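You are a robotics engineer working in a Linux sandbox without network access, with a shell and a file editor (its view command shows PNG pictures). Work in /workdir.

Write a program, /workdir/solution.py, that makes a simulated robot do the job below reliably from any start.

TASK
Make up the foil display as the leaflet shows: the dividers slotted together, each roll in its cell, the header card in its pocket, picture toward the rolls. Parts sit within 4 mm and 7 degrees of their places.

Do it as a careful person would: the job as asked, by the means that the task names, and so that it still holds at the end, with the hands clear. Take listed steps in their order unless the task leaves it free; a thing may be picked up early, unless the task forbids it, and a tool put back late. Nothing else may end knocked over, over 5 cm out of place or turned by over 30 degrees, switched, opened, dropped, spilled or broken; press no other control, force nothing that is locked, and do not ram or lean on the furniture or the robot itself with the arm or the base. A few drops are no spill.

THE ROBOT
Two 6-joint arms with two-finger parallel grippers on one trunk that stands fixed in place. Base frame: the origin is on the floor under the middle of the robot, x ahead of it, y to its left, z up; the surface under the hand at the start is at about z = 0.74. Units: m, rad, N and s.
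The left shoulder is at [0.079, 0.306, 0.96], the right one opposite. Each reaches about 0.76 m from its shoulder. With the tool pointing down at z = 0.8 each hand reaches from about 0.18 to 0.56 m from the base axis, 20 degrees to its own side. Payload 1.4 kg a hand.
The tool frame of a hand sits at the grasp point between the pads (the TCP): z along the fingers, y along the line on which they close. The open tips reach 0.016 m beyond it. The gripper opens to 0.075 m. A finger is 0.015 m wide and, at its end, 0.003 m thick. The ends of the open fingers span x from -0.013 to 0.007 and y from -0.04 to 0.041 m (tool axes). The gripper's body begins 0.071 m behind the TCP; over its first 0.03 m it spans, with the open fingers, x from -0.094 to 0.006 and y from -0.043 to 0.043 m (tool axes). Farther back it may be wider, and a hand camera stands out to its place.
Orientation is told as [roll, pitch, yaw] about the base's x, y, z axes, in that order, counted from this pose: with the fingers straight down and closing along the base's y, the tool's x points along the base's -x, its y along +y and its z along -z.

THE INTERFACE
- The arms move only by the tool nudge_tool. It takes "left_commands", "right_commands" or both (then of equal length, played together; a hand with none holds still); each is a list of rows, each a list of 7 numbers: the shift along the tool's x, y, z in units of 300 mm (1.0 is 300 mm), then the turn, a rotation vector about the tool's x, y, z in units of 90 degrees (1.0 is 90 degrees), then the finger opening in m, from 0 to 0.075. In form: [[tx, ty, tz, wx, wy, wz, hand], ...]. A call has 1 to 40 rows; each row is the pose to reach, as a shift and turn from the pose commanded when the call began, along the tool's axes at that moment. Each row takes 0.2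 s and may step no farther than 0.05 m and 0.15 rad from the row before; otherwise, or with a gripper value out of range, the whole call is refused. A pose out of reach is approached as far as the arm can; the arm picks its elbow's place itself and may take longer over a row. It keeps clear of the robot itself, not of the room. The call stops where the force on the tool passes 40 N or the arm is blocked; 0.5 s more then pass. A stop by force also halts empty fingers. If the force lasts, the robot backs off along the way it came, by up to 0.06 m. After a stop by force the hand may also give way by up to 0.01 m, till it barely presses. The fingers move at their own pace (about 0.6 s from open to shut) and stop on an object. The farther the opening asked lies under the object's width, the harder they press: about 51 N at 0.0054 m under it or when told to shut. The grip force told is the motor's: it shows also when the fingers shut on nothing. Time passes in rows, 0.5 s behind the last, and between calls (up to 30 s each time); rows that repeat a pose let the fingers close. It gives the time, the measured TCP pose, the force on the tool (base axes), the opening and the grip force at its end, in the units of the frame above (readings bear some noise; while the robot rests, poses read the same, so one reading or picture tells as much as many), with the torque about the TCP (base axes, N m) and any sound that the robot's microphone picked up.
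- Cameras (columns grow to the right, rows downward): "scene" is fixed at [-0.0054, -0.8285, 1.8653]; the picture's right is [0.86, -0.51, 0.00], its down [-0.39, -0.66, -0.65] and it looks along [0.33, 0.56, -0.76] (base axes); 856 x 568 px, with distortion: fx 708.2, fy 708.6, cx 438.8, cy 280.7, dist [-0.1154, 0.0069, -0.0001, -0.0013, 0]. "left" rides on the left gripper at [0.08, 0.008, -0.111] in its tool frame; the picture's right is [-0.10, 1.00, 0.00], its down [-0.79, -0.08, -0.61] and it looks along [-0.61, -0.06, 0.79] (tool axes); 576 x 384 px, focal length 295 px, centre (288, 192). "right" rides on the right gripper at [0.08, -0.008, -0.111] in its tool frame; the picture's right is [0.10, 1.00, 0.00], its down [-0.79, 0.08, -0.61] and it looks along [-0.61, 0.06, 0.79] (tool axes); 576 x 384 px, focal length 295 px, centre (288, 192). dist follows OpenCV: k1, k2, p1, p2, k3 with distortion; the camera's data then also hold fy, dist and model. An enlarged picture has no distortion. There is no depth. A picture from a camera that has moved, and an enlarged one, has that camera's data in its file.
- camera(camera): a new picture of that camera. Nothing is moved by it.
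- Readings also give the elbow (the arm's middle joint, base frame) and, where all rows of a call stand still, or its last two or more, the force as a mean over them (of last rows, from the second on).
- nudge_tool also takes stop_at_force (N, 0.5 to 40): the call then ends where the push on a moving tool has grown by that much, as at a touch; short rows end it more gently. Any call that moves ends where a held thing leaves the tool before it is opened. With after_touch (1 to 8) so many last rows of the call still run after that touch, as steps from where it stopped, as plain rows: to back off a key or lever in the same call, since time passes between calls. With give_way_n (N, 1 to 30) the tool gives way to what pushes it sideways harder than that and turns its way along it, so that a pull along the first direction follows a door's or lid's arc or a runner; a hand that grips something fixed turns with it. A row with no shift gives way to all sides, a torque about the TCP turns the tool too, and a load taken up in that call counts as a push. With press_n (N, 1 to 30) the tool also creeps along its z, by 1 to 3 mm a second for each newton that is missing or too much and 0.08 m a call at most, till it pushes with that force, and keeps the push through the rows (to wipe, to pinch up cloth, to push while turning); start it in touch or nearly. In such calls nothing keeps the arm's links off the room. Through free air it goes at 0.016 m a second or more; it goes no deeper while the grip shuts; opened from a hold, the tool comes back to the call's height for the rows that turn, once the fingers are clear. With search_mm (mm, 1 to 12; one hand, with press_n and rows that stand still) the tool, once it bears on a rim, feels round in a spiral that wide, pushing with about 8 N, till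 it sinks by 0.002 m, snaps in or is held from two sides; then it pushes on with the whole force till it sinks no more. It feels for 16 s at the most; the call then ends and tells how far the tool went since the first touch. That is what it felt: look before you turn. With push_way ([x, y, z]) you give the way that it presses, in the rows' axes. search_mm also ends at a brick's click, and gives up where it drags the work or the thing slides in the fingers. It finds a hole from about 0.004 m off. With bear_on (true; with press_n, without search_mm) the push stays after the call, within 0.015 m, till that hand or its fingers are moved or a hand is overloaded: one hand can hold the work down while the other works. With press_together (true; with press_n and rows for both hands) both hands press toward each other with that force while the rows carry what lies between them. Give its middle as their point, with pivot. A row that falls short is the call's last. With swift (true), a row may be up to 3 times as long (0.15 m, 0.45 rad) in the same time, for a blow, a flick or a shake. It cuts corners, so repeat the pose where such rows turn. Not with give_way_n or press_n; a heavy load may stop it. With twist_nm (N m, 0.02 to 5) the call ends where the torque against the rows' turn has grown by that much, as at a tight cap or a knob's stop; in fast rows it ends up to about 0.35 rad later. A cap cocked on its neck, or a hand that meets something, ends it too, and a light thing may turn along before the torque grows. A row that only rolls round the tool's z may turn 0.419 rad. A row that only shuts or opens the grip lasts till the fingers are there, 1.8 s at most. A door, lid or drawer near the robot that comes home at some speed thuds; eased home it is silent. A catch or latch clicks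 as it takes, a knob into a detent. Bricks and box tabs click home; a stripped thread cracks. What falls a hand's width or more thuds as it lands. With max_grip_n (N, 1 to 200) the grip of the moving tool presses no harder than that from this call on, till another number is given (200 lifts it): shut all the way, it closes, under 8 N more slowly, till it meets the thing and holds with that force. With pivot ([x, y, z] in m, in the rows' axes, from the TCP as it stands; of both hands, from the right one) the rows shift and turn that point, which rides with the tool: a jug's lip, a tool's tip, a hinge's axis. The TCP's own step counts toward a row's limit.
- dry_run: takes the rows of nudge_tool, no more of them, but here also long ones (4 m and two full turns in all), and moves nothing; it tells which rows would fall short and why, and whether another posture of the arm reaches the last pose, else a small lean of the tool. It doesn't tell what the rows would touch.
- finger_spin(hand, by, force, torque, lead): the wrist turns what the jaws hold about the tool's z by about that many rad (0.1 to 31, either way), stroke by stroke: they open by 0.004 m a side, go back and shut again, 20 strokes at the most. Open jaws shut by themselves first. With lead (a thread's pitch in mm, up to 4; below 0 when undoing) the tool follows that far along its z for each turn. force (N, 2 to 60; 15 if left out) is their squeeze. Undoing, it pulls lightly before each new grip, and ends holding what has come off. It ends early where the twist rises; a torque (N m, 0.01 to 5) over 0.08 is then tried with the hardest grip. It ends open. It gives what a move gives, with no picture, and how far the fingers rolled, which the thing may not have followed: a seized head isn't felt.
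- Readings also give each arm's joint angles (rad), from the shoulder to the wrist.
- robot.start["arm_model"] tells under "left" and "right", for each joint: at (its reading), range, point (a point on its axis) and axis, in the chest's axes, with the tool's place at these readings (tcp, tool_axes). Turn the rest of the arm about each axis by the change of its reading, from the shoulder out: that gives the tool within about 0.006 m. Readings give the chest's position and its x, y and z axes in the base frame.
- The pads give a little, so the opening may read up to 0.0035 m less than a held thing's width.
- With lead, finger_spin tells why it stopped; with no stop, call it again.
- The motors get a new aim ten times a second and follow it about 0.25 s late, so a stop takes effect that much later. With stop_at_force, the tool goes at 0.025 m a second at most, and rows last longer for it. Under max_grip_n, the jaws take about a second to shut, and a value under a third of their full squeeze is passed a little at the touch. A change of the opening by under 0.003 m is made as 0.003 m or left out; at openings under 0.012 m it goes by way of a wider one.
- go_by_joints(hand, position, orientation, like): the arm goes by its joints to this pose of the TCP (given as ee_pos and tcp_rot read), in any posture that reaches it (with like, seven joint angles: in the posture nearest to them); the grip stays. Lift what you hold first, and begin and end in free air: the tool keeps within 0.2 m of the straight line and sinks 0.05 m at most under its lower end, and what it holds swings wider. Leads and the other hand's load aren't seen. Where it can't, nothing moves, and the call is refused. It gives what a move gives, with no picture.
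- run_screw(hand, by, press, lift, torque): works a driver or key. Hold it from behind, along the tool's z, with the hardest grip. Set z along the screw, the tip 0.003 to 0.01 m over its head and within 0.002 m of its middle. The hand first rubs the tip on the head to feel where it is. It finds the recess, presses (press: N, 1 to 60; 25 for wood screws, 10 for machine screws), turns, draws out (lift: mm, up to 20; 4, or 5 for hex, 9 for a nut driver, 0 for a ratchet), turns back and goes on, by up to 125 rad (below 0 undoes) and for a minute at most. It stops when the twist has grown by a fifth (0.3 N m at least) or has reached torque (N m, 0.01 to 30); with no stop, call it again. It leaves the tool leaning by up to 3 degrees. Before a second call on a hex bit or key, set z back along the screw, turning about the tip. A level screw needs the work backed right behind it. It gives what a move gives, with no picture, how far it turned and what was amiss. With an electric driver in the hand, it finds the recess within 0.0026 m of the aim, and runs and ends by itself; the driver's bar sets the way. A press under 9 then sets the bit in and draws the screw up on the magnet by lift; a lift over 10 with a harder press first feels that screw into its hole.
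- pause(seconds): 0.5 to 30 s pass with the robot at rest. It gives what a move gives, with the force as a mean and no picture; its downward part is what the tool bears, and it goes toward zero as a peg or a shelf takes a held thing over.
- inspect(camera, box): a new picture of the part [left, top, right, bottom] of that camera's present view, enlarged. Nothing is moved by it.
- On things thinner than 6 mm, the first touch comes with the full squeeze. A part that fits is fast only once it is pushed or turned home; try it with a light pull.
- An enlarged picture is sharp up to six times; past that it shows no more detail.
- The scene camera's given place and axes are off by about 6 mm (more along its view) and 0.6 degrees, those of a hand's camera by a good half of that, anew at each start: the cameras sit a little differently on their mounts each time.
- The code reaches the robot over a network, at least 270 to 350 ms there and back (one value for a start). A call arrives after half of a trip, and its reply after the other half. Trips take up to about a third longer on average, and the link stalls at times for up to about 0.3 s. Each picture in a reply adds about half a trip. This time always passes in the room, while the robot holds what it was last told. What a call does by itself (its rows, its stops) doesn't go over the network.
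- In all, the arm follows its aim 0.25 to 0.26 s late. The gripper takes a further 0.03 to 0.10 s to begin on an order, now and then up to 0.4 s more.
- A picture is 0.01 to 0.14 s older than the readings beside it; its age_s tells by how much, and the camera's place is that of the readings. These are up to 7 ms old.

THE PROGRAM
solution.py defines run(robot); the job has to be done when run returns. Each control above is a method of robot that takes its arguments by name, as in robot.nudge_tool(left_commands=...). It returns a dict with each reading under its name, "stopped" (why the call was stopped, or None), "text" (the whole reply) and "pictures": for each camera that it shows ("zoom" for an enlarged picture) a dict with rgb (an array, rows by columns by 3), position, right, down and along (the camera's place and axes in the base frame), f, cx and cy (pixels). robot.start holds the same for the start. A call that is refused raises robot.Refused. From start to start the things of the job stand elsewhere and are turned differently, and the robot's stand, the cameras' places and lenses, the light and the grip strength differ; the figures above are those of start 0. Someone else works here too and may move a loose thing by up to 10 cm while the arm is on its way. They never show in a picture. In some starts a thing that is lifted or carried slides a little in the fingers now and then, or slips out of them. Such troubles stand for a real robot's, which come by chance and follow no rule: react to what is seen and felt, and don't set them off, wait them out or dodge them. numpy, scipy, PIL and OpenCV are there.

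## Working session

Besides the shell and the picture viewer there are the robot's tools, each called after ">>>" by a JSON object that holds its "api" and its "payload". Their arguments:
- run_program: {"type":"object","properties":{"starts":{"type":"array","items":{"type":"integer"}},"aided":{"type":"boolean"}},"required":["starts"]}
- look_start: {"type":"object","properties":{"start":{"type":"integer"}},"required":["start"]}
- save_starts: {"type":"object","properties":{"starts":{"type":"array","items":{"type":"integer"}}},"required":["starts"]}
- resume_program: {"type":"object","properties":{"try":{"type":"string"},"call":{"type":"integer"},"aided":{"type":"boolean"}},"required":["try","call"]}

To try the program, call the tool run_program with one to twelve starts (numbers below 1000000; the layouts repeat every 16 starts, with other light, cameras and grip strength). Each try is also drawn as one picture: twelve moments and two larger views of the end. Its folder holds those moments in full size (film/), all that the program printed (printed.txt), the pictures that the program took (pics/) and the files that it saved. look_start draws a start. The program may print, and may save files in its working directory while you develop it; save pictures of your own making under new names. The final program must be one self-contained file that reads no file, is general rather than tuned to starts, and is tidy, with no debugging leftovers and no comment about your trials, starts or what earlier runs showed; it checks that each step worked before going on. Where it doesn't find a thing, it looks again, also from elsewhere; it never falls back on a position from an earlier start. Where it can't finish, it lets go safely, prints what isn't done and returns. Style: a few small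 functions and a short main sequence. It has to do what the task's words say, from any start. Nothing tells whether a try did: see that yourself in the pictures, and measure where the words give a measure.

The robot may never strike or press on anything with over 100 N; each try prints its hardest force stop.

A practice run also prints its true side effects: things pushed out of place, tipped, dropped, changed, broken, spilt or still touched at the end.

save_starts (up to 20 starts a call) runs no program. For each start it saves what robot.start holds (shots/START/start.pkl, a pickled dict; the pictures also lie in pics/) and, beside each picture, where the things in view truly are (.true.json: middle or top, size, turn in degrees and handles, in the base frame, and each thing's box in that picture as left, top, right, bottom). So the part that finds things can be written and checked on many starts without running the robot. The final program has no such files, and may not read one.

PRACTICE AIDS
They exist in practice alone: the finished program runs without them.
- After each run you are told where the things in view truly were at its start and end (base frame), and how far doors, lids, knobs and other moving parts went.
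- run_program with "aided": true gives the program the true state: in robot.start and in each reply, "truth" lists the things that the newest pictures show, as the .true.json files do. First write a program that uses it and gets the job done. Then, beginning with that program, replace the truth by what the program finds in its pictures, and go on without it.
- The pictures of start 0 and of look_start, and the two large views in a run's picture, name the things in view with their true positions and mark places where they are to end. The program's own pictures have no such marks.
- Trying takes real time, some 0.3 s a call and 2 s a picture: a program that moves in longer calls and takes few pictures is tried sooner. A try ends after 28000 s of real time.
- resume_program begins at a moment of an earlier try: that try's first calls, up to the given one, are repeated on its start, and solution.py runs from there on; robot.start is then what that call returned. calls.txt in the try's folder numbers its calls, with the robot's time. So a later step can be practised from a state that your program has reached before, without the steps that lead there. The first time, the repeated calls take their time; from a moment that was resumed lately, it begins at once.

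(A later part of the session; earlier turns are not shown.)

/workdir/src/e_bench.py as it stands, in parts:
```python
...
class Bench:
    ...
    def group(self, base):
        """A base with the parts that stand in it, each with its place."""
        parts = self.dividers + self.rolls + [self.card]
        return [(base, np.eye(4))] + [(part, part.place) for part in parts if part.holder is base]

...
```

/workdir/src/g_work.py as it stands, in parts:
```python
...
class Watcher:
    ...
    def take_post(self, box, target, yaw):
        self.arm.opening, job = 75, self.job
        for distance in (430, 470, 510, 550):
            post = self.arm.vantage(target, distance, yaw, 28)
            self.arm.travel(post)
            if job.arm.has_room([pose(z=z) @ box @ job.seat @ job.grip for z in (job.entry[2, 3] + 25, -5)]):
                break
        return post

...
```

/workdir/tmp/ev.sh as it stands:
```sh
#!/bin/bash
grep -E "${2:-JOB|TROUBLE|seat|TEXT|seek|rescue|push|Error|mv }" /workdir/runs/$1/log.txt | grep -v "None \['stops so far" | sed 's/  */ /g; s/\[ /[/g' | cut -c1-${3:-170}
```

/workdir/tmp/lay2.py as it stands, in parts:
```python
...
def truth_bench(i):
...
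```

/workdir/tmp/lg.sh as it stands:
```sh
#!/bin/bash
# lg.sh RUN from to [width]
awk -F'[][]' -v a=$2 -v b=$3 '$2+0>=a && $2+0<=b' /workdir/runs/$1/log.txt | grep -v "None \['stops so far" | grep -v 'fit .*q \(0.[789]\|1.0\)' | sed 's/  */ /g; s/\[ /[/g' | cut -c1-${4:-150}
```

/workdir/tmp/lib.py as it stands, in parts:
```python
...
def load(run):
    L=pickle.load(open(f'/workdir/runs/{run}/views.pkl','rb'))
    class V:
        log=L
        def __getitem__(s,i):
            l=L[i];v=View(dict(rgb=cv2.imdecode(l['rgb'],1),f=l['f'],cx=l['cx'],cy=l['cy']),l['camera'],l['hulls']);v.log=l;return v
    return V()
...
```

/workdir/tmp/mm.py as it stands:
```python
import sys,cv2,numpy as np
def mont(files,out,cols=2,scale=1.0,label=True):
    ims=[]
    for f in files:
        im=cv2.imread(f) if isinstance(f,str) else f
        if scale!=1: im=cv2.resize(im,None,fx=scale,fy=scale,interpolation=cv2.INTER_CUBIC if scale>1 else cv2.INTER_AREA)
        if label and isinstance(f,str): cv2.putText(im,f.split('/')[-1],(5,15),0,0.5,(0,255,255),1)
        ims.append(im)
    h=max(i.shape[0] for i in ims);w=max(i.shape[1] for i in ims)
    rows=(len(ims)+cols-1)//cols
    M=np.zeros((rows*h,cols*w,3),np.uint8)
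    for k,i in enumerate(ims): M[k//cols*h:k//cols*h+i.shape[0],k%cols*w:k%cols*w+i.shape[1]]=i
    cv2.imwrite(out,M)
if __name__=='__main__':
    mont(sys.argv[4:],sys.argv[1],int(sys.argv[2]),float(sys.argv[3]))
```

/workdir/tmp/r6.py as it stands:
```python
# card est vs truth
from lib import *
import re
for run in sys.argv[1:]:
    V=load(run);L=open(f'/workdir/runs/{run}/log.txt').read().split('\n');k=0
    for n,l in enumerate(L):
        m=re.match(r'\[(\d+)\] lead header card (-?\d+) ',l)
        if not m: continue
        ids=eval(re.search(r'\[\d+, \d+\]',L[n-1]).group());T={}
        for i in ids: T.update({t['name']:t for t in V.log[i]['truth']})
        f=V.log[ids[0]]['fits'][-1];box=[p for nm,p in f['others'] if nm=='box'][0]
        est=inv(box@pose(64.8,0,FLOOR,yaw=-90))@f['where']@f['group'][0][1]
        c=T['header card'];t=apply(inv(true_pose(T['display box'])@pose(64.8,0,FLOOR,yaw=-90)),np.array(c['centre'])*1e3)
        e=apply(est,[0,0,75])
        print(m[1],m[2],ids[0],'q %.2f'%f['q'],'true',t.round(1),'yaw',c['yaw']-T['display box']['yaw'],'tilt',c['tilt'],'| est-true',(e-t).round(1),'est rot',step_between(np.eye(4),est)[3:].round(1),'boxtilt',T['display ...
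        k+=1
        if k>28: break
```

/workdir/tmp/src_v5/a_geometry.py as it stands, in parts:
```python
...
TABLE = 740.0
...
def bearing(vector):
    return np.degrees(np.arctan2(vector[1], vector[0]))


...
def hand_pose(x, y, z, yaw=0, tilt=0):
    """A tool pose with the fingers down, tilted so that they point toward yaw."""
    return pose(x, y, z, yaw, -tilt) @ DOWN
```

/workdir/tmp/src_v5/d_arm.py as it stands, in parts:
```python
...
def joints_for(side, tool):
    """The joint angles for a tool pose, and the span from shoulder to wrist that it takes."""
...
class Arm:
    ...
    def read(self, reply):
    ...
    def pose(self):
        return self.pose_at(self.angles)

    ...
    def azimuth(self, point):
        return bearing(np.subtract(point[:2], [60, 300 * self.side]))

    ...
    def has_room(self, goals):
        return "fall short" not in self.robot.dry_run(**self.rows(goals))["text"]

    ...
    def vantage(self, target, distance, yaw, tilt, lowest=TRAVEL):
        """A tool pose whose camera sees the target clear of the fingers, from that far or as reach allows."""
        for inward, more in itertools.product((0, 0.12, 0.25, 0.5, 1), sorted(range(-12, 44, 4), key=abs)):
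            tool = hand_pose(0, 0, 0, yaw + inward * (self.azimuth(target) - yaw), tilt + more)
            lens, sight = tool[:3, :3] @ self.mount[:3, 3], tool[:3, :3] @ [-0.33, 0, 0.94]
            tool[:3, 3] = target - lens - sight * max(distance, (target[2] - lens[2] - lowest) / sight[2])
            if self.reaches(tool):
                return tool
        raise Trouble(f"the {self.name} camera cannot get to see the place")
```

>>> {"api": "run_program", "payload": {"starts": [30,31,33,36,38,42], "aided": true}}

```text
start 30: the program ran to its end; ended at 100 s after 47 calls; force stops 0; side effects: none; picture: runs/042_start30/film.png
truly, at the start (base frame, m): display box middle [0.578, 0.012, 0.762], turned -117.0 degrees; slotted divider middle [0.418, 0.285, 0.766], turned -119.0 degrees; slotted divider middle [0.458, 0.263, 0.766], turned -119.0 degrees; slotted divider middle [0.497, 0.241, 0.766], turned -119.0 degrees; slotted divider middle [0.536, 0.22, 0.766], turned -119.0 degrees; header card middle [0.574, 0.199, 0.821], turned -119.0 degrees; gold foil roll middle [0.532, -0.343, 0.772], turned -117.0 degrees; silver foil roll middle [0.367, -0.155, 0.772], turned -114.0 degrees; orange foil roll middle [0.705, -0.119, 0.772], turned -86.0 degrees; red foil roll middle [0.365, -0.244, 0.772], turned -95.0 degrees; pink foil roll middle [0.645, -0.141, 0.772], turned -74.0 degrees; purple foil roll middle [0.609, -0.244, 0.772], turned -91.0 degrees; blue foil roll middle [0.47, -0.252, 0.772], turned -62.0 degrees; green foil roll middle [0.672, -0.286, 0.772], turned -96.0 degrees; black foil roll middle [0.518, -0.175, 0.772], turned -105.0 degrees; slotted rest middle [0.497, 0.241, 0.749], turned -119.0 degrees
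truly, at the end (base frame, m): display box middle [0.578, 0.012, 0.762], turned -117.0 degrees; slotted divider middle [0.418, 0.285, 0.766], turned -119.0 degrees; slotted divider middle [0.458, 0.263, 0.766], turned -119.0 degrees; slotted divider middle [0.497, 0.241, 0.766], turned -119.0 degrees; slotted divider middle [0.536, 0.22, 0.766], turned -119.0 degrees; header card middle [0.574, 0.199, 0.821], turned -119.0 degrees; gold foil roll middle [0.532, -0.343, 0.772], turned -117.0 degrees; silver foil roll middle [0.367, -0.155, 0.772], turned -114.0 degrees; orange foil roll middle [0.705, -0.119, 0.772], turned -86.0 degrees; red foil roll middle [0.365, -0.244, 0.772], turned -95.0 degrees; pink foil roll middle [0.645, -0.141, 0.772], turned -74.0 degrees; purple foil roll middle [0.609, -0.244, 0.772], turned -91.0 degrees; blue foil roll middle [0.47, -0.252, 0.772], turned -62.0 degrees; green foil roll middle [0.672, -0.286, 0.772], turned -96.0 degrees; black foil roll middle [0.518, -0.175, 0.772], turned -105.0 degrees; slotted rest middle [0.497, 0.241, 0.749], turned -119.0 degrees
Stopped: the right camera cannot get to see the place.
Not put in: divider 1, divider 2, divider 3, divider 4, gold roll, silver roll, orange roll, red roll, pink roll, purple roll, blue roll, green roll, black roll, header card.

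start 31: the program ran to its end; ended at 103 s after 47 calls; force stops 0; side effects: none; picture: runs/042_start31/film.png
truly, at the start (base frame, m): display box middle [0.444, -0.084, 0.762], turned -110.0 degrees; slotted divider middle [0.394, 0.256, 0.766], turned -109.0 degrees; slotted divider middle [0.437, 0.241, 0.766], turned -109.0 degrees; slotted divider middle [0.479, 0.227, 0.766], turned -109.0 degrees; slotted divider middle [0.522, 0.212, 0.766], turned -109.0 degrees; header card middle [0.562, 0.198, 0.821], turned -109.0 degrees; gold foil roll middle [0.451, -0.378, 0.772], turned -80.0 degrees; silver foil roll middle [0.303, -0.12, 0.772], turned -80.0 degrees; orange foil roll middle [0.576, -0.266, 0.772], turned -78.0 degrees; red foil roll middle [0.304, -0.239, 0.772], turned -71.0 degrees; pink foil roll middle [0.586, -0.185, 0.772], turned -85.0 degrees; purple foil roll middle [0.452, -0.317, 0.772], turned -91.0 degrees; blue foil roll middle [0.371, -0.31, 0.772], turned -98.0 degrees; green foil roll middle [0.636, -0.377, 0.772], turned -64.0 degrees; black foil roll middle [0.46, -0.256, 0.772], turned -65.0 degrees; small letter t block middle [0.37, 0.49, 0.752], turned -98.0 degrees
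truly, at the end (base frame, m): display box middle [0.444, -0.084, 0.762], turned -110.0 degrees; slotted divider middle [0.394, 0.256, 0.766], turned -109.0 degrees; slotted divider middle [0.437, 0.241, 0.766], turned -109.0 degrees; slotted divider middle [0.479, 0.227, 0.766], turned -109.0 degrees; slotted divider middle [0.522, 0.212, 0.766], turned -109.0 degrees; header card middle [0.562, 0.198, 0.821], turned -109.0 degrees; gold foil roll middle [0.451, -0.378, 0.772], turned -80.0 degrees; silver foil roll middle [0.303, -0.12, 0.772], turned -80.0 degrees; orange foil roll middle [0.576, -0.266, 0.772], turned -78.0 degrees; red foil roll middle [0.304, -0.239, 0.772], turned -71.0 degrees; pink foil roll middle [0.586, -0.185, 0.772], turned -85.0 degrees; purple foil roll middle [0.452, -0.317, 0.772], turned -91.0 degrees; blue foil roll middle [0.371, -0.31, 0.772], turned -98.0 degrees; green foil roll middle [0.636, -0.377, 0.772], turned -64.0 degrees; black foil roll middle [0.46, -0.256, 0.772], turned -65.0 degrees; small letter t block middle [0.37, 0.49, 0.752], turned -98.0 degrees
Stopped: the right camera cannot get to see the place.
Not put in: divider 1, divider 2, divider 3, divider 4, gold roll, silver roll, orange roll, red roll, pink roll, purple roll, blue roll, green roll, black roll, header card.

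start 33: the program ran to its end; ended at 102 s after 47 calls; force stops 0; side effects: none; picture: runs/042_start33/film.png
truly, at the start (base frame, m): display box middle [0.526, -0.031, 0.762], turned -114.0 degrees; slotted divider middle [0.435, 0.19, 0.766], turned -54.0 degrees; slotted divider middle [0.471, 0.217, 0.766], turned -54.0 degrees; slotted divider middle [0.508, 0.243, 0.766], turned -54.0 degrees; slotted divider middle [0.544, 0.269, 0.766], turned -54.0 degrees; header card middle [0.579, 0.294, 0.821], turned -54.0 degrees; gold foil roll middle [0.506, -0.324, 0.772], turned -88.0 degrees; silver foil roll middle [0.365, -0.143, 0.772], turned -69.0 degrees; orange foil roll middle [0.584, -0.217, 0.772], turned -105.0 degrees; red foil roll middle [0.309, -0.217, 0.772], turned -106.0 degrees; pink foil roll middle [0.534, -0.158, 0.772], turned -95.0 degrees; purple foil roll middle [0.518, -0.239, 0.772], turned -127.0 degrees; blue foil roll middle [0.433, -0.252, 0.772], turned -114.0 degrees; green foil roll middle [0.611, -0.342, 0.772], turned -98.0 degrees; black foil roll middle [0.463, -0.163, 0.772], turned -95.0 degrees; slotted rest middle [0.508, 0.243, 0.749], turned -54.0 degrees
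truly, at the end (base frame, m): display box middle [0.526, -0.031, 0.762], turned -114.0 degrees; slotted divider middle [0.435, 0.19, 0.766], turned -54.0 degrees; slotted divider middle [0.471, 0.217, 0.766], turned -54.0 degrees; slotted divider middle [0.508, 0.243, 0.766], turned -54.0 degrees; slotted divider middle [0.544, 0.269, 0.766], turned -54.0 degrees; header card middle [0.579, 0.294, 0.821], turned -54.0 degrees; gold foil roll middle [0.506, -0.324, 0.772], turned -88.0 degrees; silver foil roll middle [0.365, -0.143, 0.772], turned -69.0 degrees; orange foil roll middle [0.584, -0.217, 0.772], turned -105.0 degrees; red foil roll middle [0.309, -0.217, 0.772], turned -106.0 degrees; pink foil roll middle [0.534, -0.158, 0.772], turned -95.0 degrees; purple foil roll middle [0.518, -0.239, 0.772], turned -127.0 degrees; blue foil roll middle [0.433, -0.252, 0.772], turned -114.0 degrees; green foil roll middle [0.611, -0.342, 0.772], turned -98.0 degrees; black foil roll middle [0.463, -0.163, 0.772], turned -95.0 degrees; small letter t block middle [0.37, 0.54, 0.752], turned -98.0 degrees
Stopped: the right camera cannot get to see the place.
Not put in: divider 1, divider 2, divider 3, divider 4, gold roll, silver roll, orange roll, red roll, pink roll, purple roll, blue roll, green roll, black roll, header card.

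start 36: the program ran to its end; ended at 1419 s after 613 calls; force stops 0; side effects: none; picture: runs/042_start36/film.png
truly, at the start (base frame, m): display box middle [0.5, 0.023, 0.762], turned -116.0 degrees; slotted divider middle [0.405, 0.233, 0.766], turned -84.0 degrees; slotted divider middle [0.45, 0.238, 0.766], turned -84.0 degrees; slotted divider middle [0.494, 0.243, 0.766], turned -84.0 degrees; slotted divider middle [0.539, 0.248, 0.766], turned -84.0 degrees; header card middle [0.581, 0.252, 0.821], turned -84.0 degrees; gold foil roll middle [0.491, -0.253, 0.772], turned -106.0 degrees; silver foil roll middle [0.403, -0.125, 0.772], turned -118.0 degrees; orange foil roll middle [0.574, -0.194, 0.772], turned -74.0 degrees; red foil roll middle [0.293, -0.217, 0.772], turned -63.0 degrees; pink foil roll middle [0.562, -0.127, 0.772], turned -83.0 degrees; purple foil roll middle [0.499, -0.164, 0.772], turned -99.0 degrees; blue foil roll middle [0.421, -0.21, 0.772], turned -52.0 degrees; green foil roll middle [0.566, -0.295, 0.772], turned -81.0 degrees; black foil roll middle [0.475, -0.11, 0.772], turned -90.0 degrees; small letter t block middle [0.37, 0.59, 0.752], turned -98.0 degrees
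truly, at the end (base frame, m): display box middle [0.5, 0.017, 0.762], turned -107.0 degrees; slotted divider middle [0.516, 0.013, 0.764], turned -108.0 degrees; slotted divider middle [0.475, 0.025, 0.764], turned -107.0 degrees; slotted divider middle [0.489, -0.002, 0.764], turned -15.0 degrees; slotted divider middle [0.502, 0.039, 0.764], turned -17.0 degrees; header card middle [0.561, -0.002, 0.819], turned -108.0 degrees; gold foil roll middle [0.549, 0.048, 0.776], turned -83.0 degrees; silver foil roll middle [0.536, 0.006, 0.776], turned -110.0 degrees; orange foil roll middle [0.522, -0.036, 0.776], turned -57.0 degrees; red foil roll middle [0.509, 0.061, 0.776], turned -84.0 degrees; pink foil roll middle [0.496, 0.019, 0.776], turned -75.0 degrees; purple foil roll middle [0.483, -0.022, 0.776], turned -37.0 degrees; blue foil roll middle [0.47, 0.073, 0.776], turned -32.0 degrees; green foil roll middle [0.454, 0.031, 0.776], turned -58.0 degrees; black foil roll middle [0.443, -0.009, 0.776], turned -87.0 degrees; slotted rest middle [0.491, 0.24, 0.749], turned -85.0 degrees
Trying again: the silver roll is not where it was.
The display is made up.

start 38: the program ran to its end; ended at 102 s after 47 calls; force stops 0; side effects: none; picture: runs/042_start38/film.png
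truly, at the start (base frame, m): display box middle [0.436, 0.02, 0.762], turned -124.0 degrees; slotted divider middle [0.391, 0.29, 0.766], turned -93.0 degrees; slotted divider middle [0.436, 0.287, 0.766], turned -93.0 degrees; slotted divider middle [0.481, 0.285, 0.766], turned -93.0 degrees; slotted divider middle [0.526, 0.282, 0.766], turned -93.0 degrees; header card middle [0.568, 0.28, 0.821], turned -93.0 degrees; gold foil roll middle [0.455, -0.321, 0.772], turned -66.0 degrees; silver foil roll middle [0.292, -0.115, 0.772], turned -105.0 degrees; orange foil roll middle [0.55, -0.245, 0.772], turned -89.0 degrees; red foil roll middle [0.302, -0.19, 0.772], turned -59.0 degrees; pink foil roll middle [0.571, -0.179, 0.772], turned -100.0 degrees; purple foil roll middle [0.385, -0.136, 0.772], turned -68.0 degrees; blue foil roll middle [0.35, -0.255, 0.772], turned -79.0 degrees; green foil roll middle [0.567, -0.316, 0.772], turned -102.0 degrees; black foil roll middle [0.481, -0.184, 0.772], turned -116.0 degrees; slotted rest middle [0.481, 0.285, 0.749], turned -93.0 degrees
truly, at the end (base frame, m): display box middle [0.436, 0.02, 0.762], turned -124.0 degrees; slotted divider middle [0.436, 0.287, 0.766], turned -93.0 degrees; slotted divider middle [0.481, 0.285, 0.766], turned -93.0 degrees; slotted divider middle [0.526, 0.282, 0.766], turned -93.0 degrees; header card middle [0.568, 0.28, 0.821], turned -93.0 degrees; gold foil roll middle [0.455, -0.321, 0.772], turned -66.0 degrees; silver foil roll middle [0.292, -0.115, 0.772], turned -105.0 degrees; orange foil roll middle [0.55, -0.245, 0.772], turned -89.0 degrees; red foil roll middle [0.302, -0.19, 0.772], turned -59.0 degrees; pink foil roll middle [0.571, -0.179, 0.772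], turned -100.0 degrees; purple foil roll middle [0.385, -0.136, 0.772], turned -68.0 degrees; blue foil roll middle [0.35, -0.255, 0.772], turned -79.0 degrees; green foil roll middle [0.567, -0.316, 0.772], turned -102.0 degrees; black foil roll middle [0.481, -0.184, 0.772], turned -116.0 degrees; slotted rest middle [0.481, 0.285, 0.749], turned -93.0 degrees
Stopped: the right camera cannot get to see the place.
Not put in: divider 1, divider 2, divider 3, divider 4, gold roll, silver roll, orange roll, red roll, pink roll, purple roll, blue roll, green roll, black roll, header card.

start 42: the program ran to its end; ended at 103 s after 47 calls; force stops 0; side effects: none; picture: runs/042_start42/film.png
truly, at the start (base frame, m): display box middle [0.528, -0.066, 0.762], turned -111.0 degrees; slotted divider middle [0.44, 0.171, 0.766], turned -68.0 degrees; slotted divider middle [0.482, 0.188, 0.766], turned -68.0 degrees; slotted divider middle [0.523, 0.205, 0.766], turned -68.0 degrees; slotted divider middle [0.565, 0.222, 0.766], turned -68.0 degrees; header card middle [0.604, 0.238, 0.821], turned -68.0 degrees; gold foil roll middle [0.471, -0.374, 0.772], turned -63.0 degrees; silver foil roll middle [0.296, -0.11, 0.772], turned -81.0 degrees; orange foil roll middle [0.59, -0.272, 0.772], turned -84.0 degrees; red foil roll middle [0.351, -0.363, 0.772], turned -92.0 degrees; pink foil roll middle [0.54, -0.196, 0.772], turned -93.0 degrees; purple foil roll middle [0.534, -0.265, 0.772], turned -97.0 degrees; blue foil roll middle [0.357, -0.199, 0.772], turned -98.0 degrees; green foil roll middle [0.435, -0.287, 0.772], turned -74.0 degrees; black foil roll middle [0.461, -0.195, 0.772], turned -98.0 degrees; slotted rest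 middle [0.523, 0.205, 0.749], turned -68.0 degrees
truly, at the end (base frame, m): display box middle [0.528, -0.066, 0.762], turned -111.0 degrees; slotted divider middle [0.44, 0.171, 0.766], turned -68.0 degrees; slotted divider middle [0.482, 0.188, 0.766], turned -68.0 degrees; slotted divider middle [0.523, 0.205, 0.766], turned -68.0 degrees; slotted divider middle [0.565, 0.222, 0.766], turned -68.0 degrees; header card middle [0.604, 0.238, 0.821], turned -68.0 degrees; gold foil roll middle [0.471, -0.374, 0.772], turned -63.0 degrees; silver foil roll middle [0.296, -0.11, 0.772], turned -81.0 degrees; orange foil roll middle [0.59, -0.272, 0.772], turned -84.0 degrees; red foil roll middle [0.351, -0.363, 0.772], turned -92.0 degrees; pink foil roll middle [0.54, -0.196, 0.772], turned -93.0 degrees; purple foil roll middle [0.534, -0.265, 0.772], turned -97.0 degrees; blue foil roll middle [0.357, -0.199, 0.772], turned -98.0 degrees; green foil roll middle [0.435, -0.287, 0.772], turned -74.0 degrees; black foil roll middle [0.461, -0.195, 0.772], turned -98.0 degrees; small letter t block middle [0.37, 0.49, 0.752], turned -98.0 degrees
Stopped: the right camera cannot get to see the place.
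Not put in: divider 1, divider 2, divider 3, divider 4, gold roll, silver roll, orange roll, red roll, pink roll, purple roll, blue roll, green roll, black roll, header card.
```

```bash
cd /workdir/tmp; cat > v1.py <<'E'
from lay2 import *
b=truth_bench(0)
def tryv(arm,t,d,yaw,tilt):
    try:
        v=arm.vantage(t,d,yaw,tilt);c=(v@arm.mount)[:3,3]
        return '%3.0f/%4.0f/%3.0f'%(np.degrees(np.arccos(-v[2,2])),(bearing(v[:,2] if abs(v[2,2])<.999 else -v[:,0])-yaw+180)%360-180,norm(c-t))
    except Trouble: return '  --fail--  '
for d,turn in((380,0),(300,-40),(300,40)):
    print('dist',d,'turn',turn)
    for x in(260,300,330,400,500,600,700):
        print(x,' '.join(tryv(b.left if y>40 else b.right,np.array([x,y,TABLE+64]),d,(b.left if y>40 else b.right).azimuth([x,y])+turn,min(10+abs(turn)/3,x/4-70)) for y in(-500,-400,-330,-250,-150,-80,0,130,270,400)))
print('hunt')
for arm in(b.right,b.left):
  for x in(330,390,480,560,650):
    print(arm.name[0],x,' '.join(tryv(arm,np.array([x,y,TABLE+20]),440,arm.azimuth([x,y]),15) for y in(-150,-110,0,110,160,250,360)))
print('find')
for arm in(b.right,b.left):
 for turn in(0,25,-25):
  for x in(340,400,650):
    print(arm.name[0],turn,x,' '.join(tryv(arm,np.array([x,y,TABLE+20]),380,arm.azimuth([x,y])+turn,20) for y in(-150,-110,0,110,160,250,360)))
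E
python3 v1.py
```

```text
dist 380 turn 0
260   7/   0/379   --fail--     --fail--     --fail--     --fail--     7/   0/379   7/   0/379   --fail--     --fail--     --fail--  
300   9/   0/379   --fail--     --fail--     --fail--     9/   0/379   9/   0/379   9/   0/379   9/   0/379   --fail--     --fail--  
330  10/   0/379  10/   0/379   --fail--     --fail--    10/   0/379  10/   0/379  10/   0/379  10/   0/379   --fail--    10/   0/379
400  10/   0/379  10/   0/379  10/   0/379  10/   0/379  10/   0/379  10/   0/379  14/   0/379  10/   0/379  10/   0/379  10/   0/379
500  14/   0/379  14/   0/379  10/   0/379  10/   0/379  14/   0/379  14/   0/379  18/   0/379  14/   0/379  10/   0/379  14/   0/379
600  22/   0/379  18/   0/379  18/   0/379  18/   0/379  18/   0/379  22/   0/379  26/   0/379  22/   0/379  18/   0/379  18/   0/379
700  30/   0/379  30/   0/379  26/   0/379  26/   0/379  30/   0/379  30/   0/379  34/   0/379  30/   0/379  26/   0/379  26/   0/379
dist 300 turn -40
260   5/-180/299   5/-180/299   5/-180/299   5/-180/299   5/-180/299   5/-180/299   1/   0/299   5/-180/299   5/-180/299   5/-180/299
300   5/   0/299   5/   0/299   5/   0/299   5/   0/299   5/   0/299   5/   0/299   5/   0/299   5/   0/299   5/   0/299   5/   0/299
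330  12/   0/299  13/   0/299  12/   0/299  13/   0/299  12/   0/299  13/   0/299  12/   0/299  13/   0/299  12/   0/299  13/   0/299
400  23/   0/299  23/   0/299  23/   0/299  23/   0/299  23/   0/299  23/   0/299  23/   0/299  23/   0/299  23/   0/299  23/   0/299
500  23/   0/299  23/   0/299  23/   0/299  23/   0/299  23/   0/299  23/   0/299  23/   0/299  23/   0/299  23/   0/299  23/   0/299
600  31/   0/299  23/   0/299  23/   0/299  23/   0/299  27/   0/299  31/   0/299  35/   0/310  27/   0/299  23/   0/299  23/   0/299
700  43/   0/350  43/   0/350  39/   0/327  39/   0/327  43/   0/350  47/   0/382  51/   0/429  43/   0/353  39/   0/329  39/   0/329
dist 300 turn 40
260   5/-180/299   5/-180/299   5/-180/299   5/-180/299   5/-180/299   5/-180/299   1/   0/299   5/-180/299   5/-180/299   5/-180/299
300   5/   0/299   5/   0/299   5/   0/299   5/   0/299   5/   0/299   5/   0/299   5/   0/299   5/   0/299   5/   0/299   5/   0/299
330  12/   0/299  13/   0/299  12/   0/299  12/   0/299  13/   0/299  12/   0/299  12/   0/299  12/   0/299  12/   0/299  13/   0/299
400  23/   0/299  23/   0/299  23/   0/299  23/   0/299  23/   0/299  23/   0/299  23/   0/299  23/   0/299  23/   0/299  23/   0/299
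500  23/   0/299  23/   0/299  23/   0/299  23/   0/299  23/   0/299  23/   0/299  23/   0/299  23/   0/299  23/   0/299  23/   0/299
600  27/   0/299  23/   0/299  23/   0/299  23/   0/299  23/   0/299  27/   0/299  35/   0/310  27/   0/299  23/   0/299  23/   0/299
700  43/   0/350  39/   0/327  39/   0/327  39/   0/327  39/   0/327  43/   0/350  47/   0/382  43/   0/353  39/   0/329  43/   0/353
hunt
r 330   --fail--    11/   0/438  15/   0/438  15/   0/438  15/   0/438  23/   0/438  31/   0/438
r 390  15/   0/438  15/   0/438  15/   0/438  15/   0/438  19/   0/438  23/   0/438  31/   0/438
r 480  15/   0/438  15/   0/438  15/   0/438  19/   0/438  23/   0/438  27/   0/438  35/   0/438
r 560  15/   0/438  15/   0/438  19/   0/438  23/   0/438  27/   0/438  31/   0/438  39/   0/438
r 650  19/   0/438  23/   0/438  27/   0/438  31/   0/438  35/   0/438  39/   0/438  47/   0/489
l 330  15/   0/438  15/   0/438  15/   0/438  11/   0/438   --fail--     --fail--     --fail--  
l 390  19/   0/438  15/   0/438  15/   0/438  15/   0/438  15/   0/438  11/   0/438  11/   0/438
l 480  23/   0/438  19/   0/438  15/   0/438  15/   0/438  15/   0/438  15/   0/438  15/   0/438
l 560  27/   0/438  23/   0/438  19/   0/438  15/   0/438  15/   0/438  15/   0/438  15/   0/438
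l 650  31/   0/438  31/   0/438  27/   0/438  23/   0/438  19/   0/438  19/   0/438  19/   0/438
find
r 0 340  12/   0/379  16/   0/379  20/   0/379  20/   0/379  20/   0/379  24/   0/379  32/   0/379
r 0 400  20/   0/379  20/   0/379  20/   0/379  20/   0/379  20/   0/379  24/   0/379  36/   0/390
r 0 650  20/   0/379  24/   0/379  28/   0/379  32/   0/379  36/   0/390  40/   0/417  44/   0/453
r 25 340  20/   0/379  20/   0/379  20/   0/379  20/   0/379  20/   0/379  24/   0/379  36/   0/390
r 25 400  20/   0/379  20/   0/379  20/   0/379  20/   0/379  20/   0/379  28/   0/379  40/   0/417
r 25 650  24/   0/379  24/   0/379  28/   0/379  36/   0/390  40/   0/417  44/   0/453  48/   0/503
r -25 340  20/   0/379  20/   0/379  20/   0/379  20/   0/379  20/   0/379  24/   0/379  36/   0/390
r -25 400  20/   0/379  20/   0/379  20/   0/379  20/   0/379  20/   0/379  28/   0/379  40/   0/417
r -25 650  24/   0/379  24/   0/379  32/   0/379  36/   0/390  40/   0/417  44/   0/453  52/   0/576
l 0 340  20/   0/379  20/   0/379  20/   0/379  16/   0/379  12/   0/379   8/   0/379   8/   0/379
l 0 400  20/   0/379  20/   0/379  20/   0/379  20/   0/379  20/   0/379  20/   0/379  20/   0/379
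l 0 650  36/   0/392  32/   0/379  28/   0/379  24/   0/379  20/   0/379  20/   0/379  20/   0/379
l 25 340  20/   0/379  20/   0/379  20/   0/379  20/   0/379  20/   0/379  20/   0/379  20/   0/379
l 25 400  20/   0/379  20/   0/379  20/   0/379  20/   0/379  20/   0/379  20/   0/379  20/   0/379
l 25 650  40/   0/419  36/   0/392  32/   0/379  24/   0/379  24/   0/379  24/   0/379  24/   0/379
l -25 340  20/   0/379  20/   0/379  20/   0/379  20/   0/379  20/   0/379  20/   0/379  20/   0/379
l -25 400  20/   0/379  20/   0/379  20/   0/379  20/   0/379  20/   0/379  20/   0/379  20/   0/379
l -25 650  40/   0/419  36/   0/392  28/   0/379  24/   0/379  24/   0/379  20/   0/379  20/   0/379
```

```bash
cd /workdir; python3 - <<'E'
def sub(f,a,b):
    s=open(f).read();assert s.count(a)==1,(f,a,s.count(a));open(f,'w').write(s.replace(a,b))
sub('src/d_arm.py','''        for inward, more in itertools.product((0, 0.12, 0.25, 0.5, 1), sorted(range(-12, 44, 4), key=abs)):
            tool = hand_pose(0, 0, 0, yaw + inward * (self.azimuth(target) - yaw), tilt + more)
''','''        inward = self.azimuth(target) - yaw
        turns = [share * inward for share in (0, 0.12, 0.25, 0.5, 1)] + [inward + side for side in (-30, 30, -50, 50)]
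        for turn, more in itertools.product(turns, sorted(range(-12, 44, 4), key=abs)):
            tool = hand_pose(0, 0, 0, yaw + turn, tilt + more)
''')
E
./mk.sh; cd tmp; python3 v1.py | grep -E 'fail|^(260|300|330|. 330)' | head -12
```

```text
260   7/   0/379   --fail--     --fail--     --fail--    11/ -30/379   7/   0/379   7/   0/379  11/ -30/379   --fail--     --fail--  
300   9/   0/379  13/ -30/379  13/ -30/379  13/ -30/379   9/   0/379   9/   0/379   9/   0/379   9/   0/379  13/ -30/379  13/ -30/379
330  10/   0/379  10/   0/379  10/ -30/379  10/ -30/379  10/   0/379  10/   0/379  10/   0/379  10/   0/379  10/ -30/379  10/   0/379
260   5/-180/299   5/-180/299   5/-180/299   5/-180/299   5/-180/299   5/-180/299   1/   0/299   5/-180/299   5/-180/299   5/-180/299
300   5/   0/299   5/   0/299   5/   0/299   5/   0/299   5/   0/299   5/   0/299   5/   0/299   5/   0/299   5/   0/299   5/   0/299
330  12/   0/299  13/   0/299  12/   0/299  13/   0/299  12/   0/299  13/   0/299  12/   0/299  13/   0/299  12/   0/299  13/   0/299
260   5/-180/299   5/-180/299   5/-180/299   5/-180/299   5/-180/299   5/-180/299   1/   0/299   5/-180/299   5/-180/299   5/-180/299
300   5/   0/299   5/   0/299   5/   0/299   5/   0/299   5/   0/299   5/   0/299   5/   0/299   5/   0/299   5/   0/299   5/   0/299
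330  12/   0/299  13/   0/299  12/   0/299  12/   0/299  13/   0/299  12/   0/299  12/   0/299  12/   0/299  12/   0/299  13/   0/299
r 330  15/ -30/438  11/   0/438  15/   0/438  15/   0/438  15/   0/438  23/   0/438  31/   0/438
l 330  15/   0/438  15/   0/438  15/   0/438  11/   0/438  15/ -30/438  15/  30/438  15/  30/438
```

```bash
cd /workdir; tmp/ev.sh 042_start36 'JOB|TROUBLE|STUCK|TEXT|push|lead header|seat head|mv ' 150 | tail -50; cd tmp; python3 r6.py 042_start36
```

```text
[44] JOB divider 1
[51] mv l 9 to [327.3 233.2 777.9] miss [12.7 0.9 0. ] dj [-0.1 0.4 -0.4 -2.3 0.6 -1.2] span 256 F [4.4 0.7 2. ] w 1.9 j [10.9 19.1 133.2 22.4 70.6 -7
[99] JOB divider 2
[134] JOB divider 3
[178] JOB divider 4
[211] JOB gold roll
[252] JOB silver roll
[255] TROUBLE the silver roll is not where it was
[309] JOB orange roll
[344] JOB red roll
[379] JOB pink roll
[411] JOB purple roll
[443] JOB blue roll
[460] TEXT None ['right hand out of reach, approached as far as the arm can: row 12 (row 12: the arm would meet the other arm; short by 0.004 m and 0.
[476] TEXT None ['right hand out of reach, approached as far as the arm can: row 3 (row 3: the arm would meet the other arm; short by 0.008 m and 0.0 
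[476] mv r 6 to [363. 66.4 848.2] miss [1.8 -0.8 -22.1] dj [-0.1 1.7 2.4 -4.2 -0.1 -0.3] span 433 F [0.2 -0.1 -1.9] w 42.9 j [52.2 40.6 79. 37.5 90.6 
[478] JOB green roll
[479] TEXT None ['right hand out of reach, approached as far as the arm can: row 1 (row 1: the arm would meet the other arm; short by 0.022 m and 0.0 
[479] mv r 23 to [558.5 -298. 858. ] miss [-193.6 363.9 -31.3] dj [50.2 -2.3 11.5 -9.8 -2.1 -8.2] span 454 F [0.5 1.2 -0.7] w 54.0 j [1.8 44.4 69.9 43
[506] JOB black roll
[535] JOB header card
[551] lead header card 55 [-3. -1.9 0.9 -0.1 1.1 0.3] grip [-2. -0.4 2.6 0.2 0.5 -0. ] F -1.1
[555] lead header card 55 [-0.5 1.4 3.5 0.4 0.5 0.4] grip [-2.3 -1. 3.6 0. 0.4 -0.1] F 0.1
[559] lead header card 47 [-2.9 2. -1.8 -0.2 0.3 -0. ] grip [-2.2 -1.3 3.5 -0.1 0.5 -0.2] F -0.6
[563] lead header card 47 [0.7 1. 0. 0.2 -0.4 0.1] grip [-1.6 -1.4 3.2 -0.1 0.5 -0.1] F 1.1
[567] lead header card 30 [3.1 -1.8 2.5 0.1 -0.4 0.1] grip [-2. -0.6 4.1 0.1 0.5 -0.1] F 1.0
[571] lead header card 20 [-1.2 -1.4 -1.8 -0.5 0.7 -0. ] grip [-1.5 -0.4 4.6 -0.2 0.2 -0.1] F -0.7
[575] lead header card -1 [-1.3 0.5 2. 0.2 0.1 0.3] grip [-4. 1.4 4.5 0.1 0.9 0.2] F -0.2
[580] seat header card 0.92 [-0.5 0.1 -0.1 -0.1 -0.1 -0. ]
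[583] push rest [69.3 0.4 3.4 -0.3 0.2 -0. ]
[589] mv l 19 to [375.7 237.9 760.6] miss [-13.2 -0.8 0.3] dj [0.1 -0. -0.1 2.9 -0.6 1.2] span 306 F [-5.7 -0.8 4.8] w 7.2 j [10.9 30.4 120. 26. 75.1 
[592] push rest [4.1 2.7 3. -0.5 0.1 0.9]
[594] push box [66.4 -39.2 0.4 0.2 0. -40.6]
[603] push box [61.8 7.5 0.3 0.1 0. -28.2]
[612] push box [-2.7 4.7 0.5 -0. 0.1 -8.3]Traceback (most recent call last):
  File "/workdir/tmp/r6.py", line 9, in <module>
    ids=eval(re.search(r'\[\d+, \d+\]',L[n-1]).group());T={}
             ^^^^^^^^^^^^^^^^^^^^^^^^^^^^^^^^^^^^^^^
AttributeError: 'NoneType' object has no attribute 'group'
```

```bash
cd /workdir; sed -n '443,482p' runs/042_start36/calls.txt | awk '{printf "%s:%s ",$1,$4}'; echo; tmp/lg.sh 042_start36 443 480 200; cd tmp; python3 - <<'E'
from lib import *
np.set_printoptions(precision=0,suppress=True,linewidth=170)
S=pickle.load(open('/workdir/runs/042_start36/states.pkl','rb'))
for c in (420,450,451,452,453,456,460,476):
    s=S[c]
    print(c,*[(n,s['arms'][n][4][:3,3],joints_for(k,s['arms'][n][4])[0]) for n,k in(('left',1),('right',-1))],s['things']['box'][1][:2,3],bearing(s['things']['box'][1][:,0]).round())
E
```

```text
443:inspect 444:nudge_tool 445:nudge_tool 446:camera 447:nudge_tool 448:nudge_tool 449:nudge_tool 450:nudge_tool 451:nudge_tool 452:dry_run 453:nudge_tool 454:nudge_tool 455:inspect 456:inspect 457:nudge_tool 458:inspect 459:inspect 460:nudge_tool 461:inspect 462:inspect 463:nudge_tool 464:inspect 465:inspect 466:nudge_tool 467:inspect 468:inspect 469:nudge_tool 470:inspect 471:inspect 472:nudge_tool 473:inspect 474:inspect 475:nudge_tool 476:nudge_tool 477:inspect 478:inspect 479:nudge_tool 480:nudge_tool 481:nudge_tool 482:nudge_tool 
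[443] seat purple roll 0.88 [0.4 -0. 0.1 -0.1 -0.2 -0. ]
[443] JOB blue roll
[449] grasped blue roll w 35.7 [0.1 -1.4 1.2 0.2 -0. 0.2]
[456] lead blue roll 73 [-2.6 0.9 3.4 0.3 -0.1 0.5] grip [0.8 0.3 1.7 -0.1 -0.4 0. ] F 0.3
[459] lead blue roll 43 [1.6 0.3 1.3 0.2 0.7 0.5] grip [0.3 0.2 1.5 -0.1 0.6 0. ] F 0.5
[460] TEXT None ['right hand out of reach, approached as far as the arm can: row 12 (row 12: the arm would meet the other arm; short by 0.004 m and 0.0 rad)']
[462] lead blue roll 43 [0.7 0.1 5.1 0.1 0.3 0.4] grip [0.5 0.2 1.4 -0.2 0.6 0. ] F -1.5
[465] lead blue roll 43 [-1.8 0.2 6.6 -0.1 -0.1 0.4] grip [0.3 0.1 1.6 -0.2 0.6 0. ] F -0.1
[468] lead blue roll 43 [0.4 0.2 -0. 0.2 0.3 -0. ] grip [0.3 0.2 1.6 -0.1 0.7 0. ] F 0.1
[471] lead blue roll 30 [0.1 0.6 -0.9 0.6 -0.2 0.1] grip [0.4 0.7 1.6 0.3 0.5 0. ] F 0.5
[474] lead blue roll 21 [0.5 -1.9 1.7 0. -0.3 -0.2] grip [0.5 0.7 1.5 0.3 0.4 0. ] F 1.1
[476] TEXT None ['right hand out of reach, approached as far as the arm can: row 3 (row 3: the arm would meet the other arm; short by 0.008 m and 0.0 rad)']
[476] mv r 6 to [363. 66.4 848.2] miss [1.8 -0.8 -22.1] dj [-0.1 1.7 2.4 -4.2 -0.1 -0.3] span 433 F [0.2 -0.1 -1.9] w 42.9 j [52.2 40.6 79. 37.5 90.6 -7.7]
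[478] seat blue roll 0.72 [0.6 -0.6 1.1 0.2 0.5 -0. ]
[478] JOB green roll
[479] TEXT None ['right hand out of reach, approached as far as the arm can: row 1 (row 1: the arm would meet the other arm; short by 0.022 m and 0.0 rad)']
[479] mv r 23 to [558.5 -298. 858. ] miss [-193.6 363.9 -31.3] dj [50.2 -2.3 11.5 -9.8 -2.1 -8.2] span 454 F [0.5 1.2 -0.7] w 54.0 j [1.8 44.4 69.9 43.1 92.6 0.2]
420 ('left', array([265., 147., 996.]), array([ 36., -19., 118.,  54.,  90.,   1.])) ('right', array([ 499., -158.,  818.]), array([ 20.,  41.,  87.,  37., 108.,  51.])) [420.  42.] 15.0
450 ('left', array([265., 147., 996.]), array([ 36., -19., 118.,  54.,  90.,   1.])) ('right', array([ 419., -208.,  818.]), array([ 16.,  21., 119.,  18.,  93.,   2.])) [421.  41.] 15.0
451 ('left', array([266., 146., 996.]), array([ 36., -19., 118.,  54.,  90.,   1.])) ('right', array([ 419., -208.,  818.]), array([ 16.,  21., 119.,  18.,  93.,   2.])) [421.  41.] 15.0
452 ('left', array([266., 146., 996.]), array([ 36., -19., 118.,  54.,  90.,   1.])) ('right', array([ 419., -208.,  818.]), array([ 16.,  21., 119.,  18.,  93.,   2.])) [421.  41.] 15.0
453 ('left', array([266., 146., 996.]), array([ 36., -19., 118.,  54.,  90.,   1.])) ('right', array([364.,  79., 892.]), array([52., 39., 73., 46., 89., -9.])) [421.  41.] 15.0
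456 ('left', array([266., 146., 996.]), array([ 36., -19., 118.,  54.,  90.,   1.])) ('right', array([362.,  81., 876.]), array([52., 40., 75., 43., 89., -9.])) [422.  40.] 14.0
460 ('left', array([266., 146., 996.]), array([ 36., -19., 118.,  54.,  90.,   1.])) ('right', array([365.,  82., 852.]), array([52., 41., 78., 38., 89., -9.])) [422.  40.] 14.0
476 ('left', array([266., 146., 996.]), array([ 36., -19., 118.,  54.,  90.,   1.])) ('right', array([367.,  81., 832.]), array([52., 42., 81., 33., 90., -8.])) [421.  40.] 14.0
```

```bash
cd /workdir; cat runs/0{3,4}*/log.txt | grep -o 'row [0-9]*: [^;)]*' | sed 's/row [0-9]*: //' | sort | uniq -c; cd tmp; python3 - <<'E'
from b1 import *
print(C)
print([t for r,t in O if 'body' in t][0])
E
```

```text
    189 joint 4 at its end (1 is at the shoulder
      2 the arm can't take that pose from this posture
     51 the arm would meet the other arm
     64 the arm would meet the robot's body
Counter({"the arm would meet the robot's body": 298, 'free': 104, 'joint 4 at its end (1 is at the shoulder)': 16, "the arm can't take that pose from this posture": 2})
right hand would fall short: row 24, 25, 26, 27, 28, 29, 30, 31, 32, 33, 34, 35, 36, 37 (row 24: the arm would meet the robot's body; short by 0.006 m and 0.0 rad; no clear posture reaches the last pose from here)
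```

```bash
cd /workdir; python3 - <<'E'
def sub(f,a,b):
    s=open(f).read();assert s.count(a)==1,(f,a,s.count(a));open(f,'w').write(s.replace(a,b))
sub('src/d_arm.py','"fall short" not in','"would meet" not in')
sub('src/g_work.py','''            if job.arm.has_room([pose(z=z) @ box @ job.seat @ job.grip for z in (job.entry[2, 3] + 25, -5)]):
''','''            if job.arm.has_room([pose(z=z) @ nearer for z in (job.entry[2, 3] + 25, -5)]):
''')
sub('src/g_work.py','''        self.arm.opening, job = 75, self.job
''','''        self.arm.opening, job = 75, self.job
        nearer = pose(-8, 12 * self.arm.side) @ box @ job.seat @ job.grip
''')
s=open('tmp/r6.py').read().replace("L[n-1]).group()","' '.join(L[n-2:n][::-1])).group()");open('tmp/r6.py','w').write(s)
s=open('tmp/r7.py').read().replace("L[n-1]).group()","' '.join(L[n-2:n][::-1])).group()");open('tmp/r7.py','w').write(s)
E
./mk.sh
```

```text
(no output)
```

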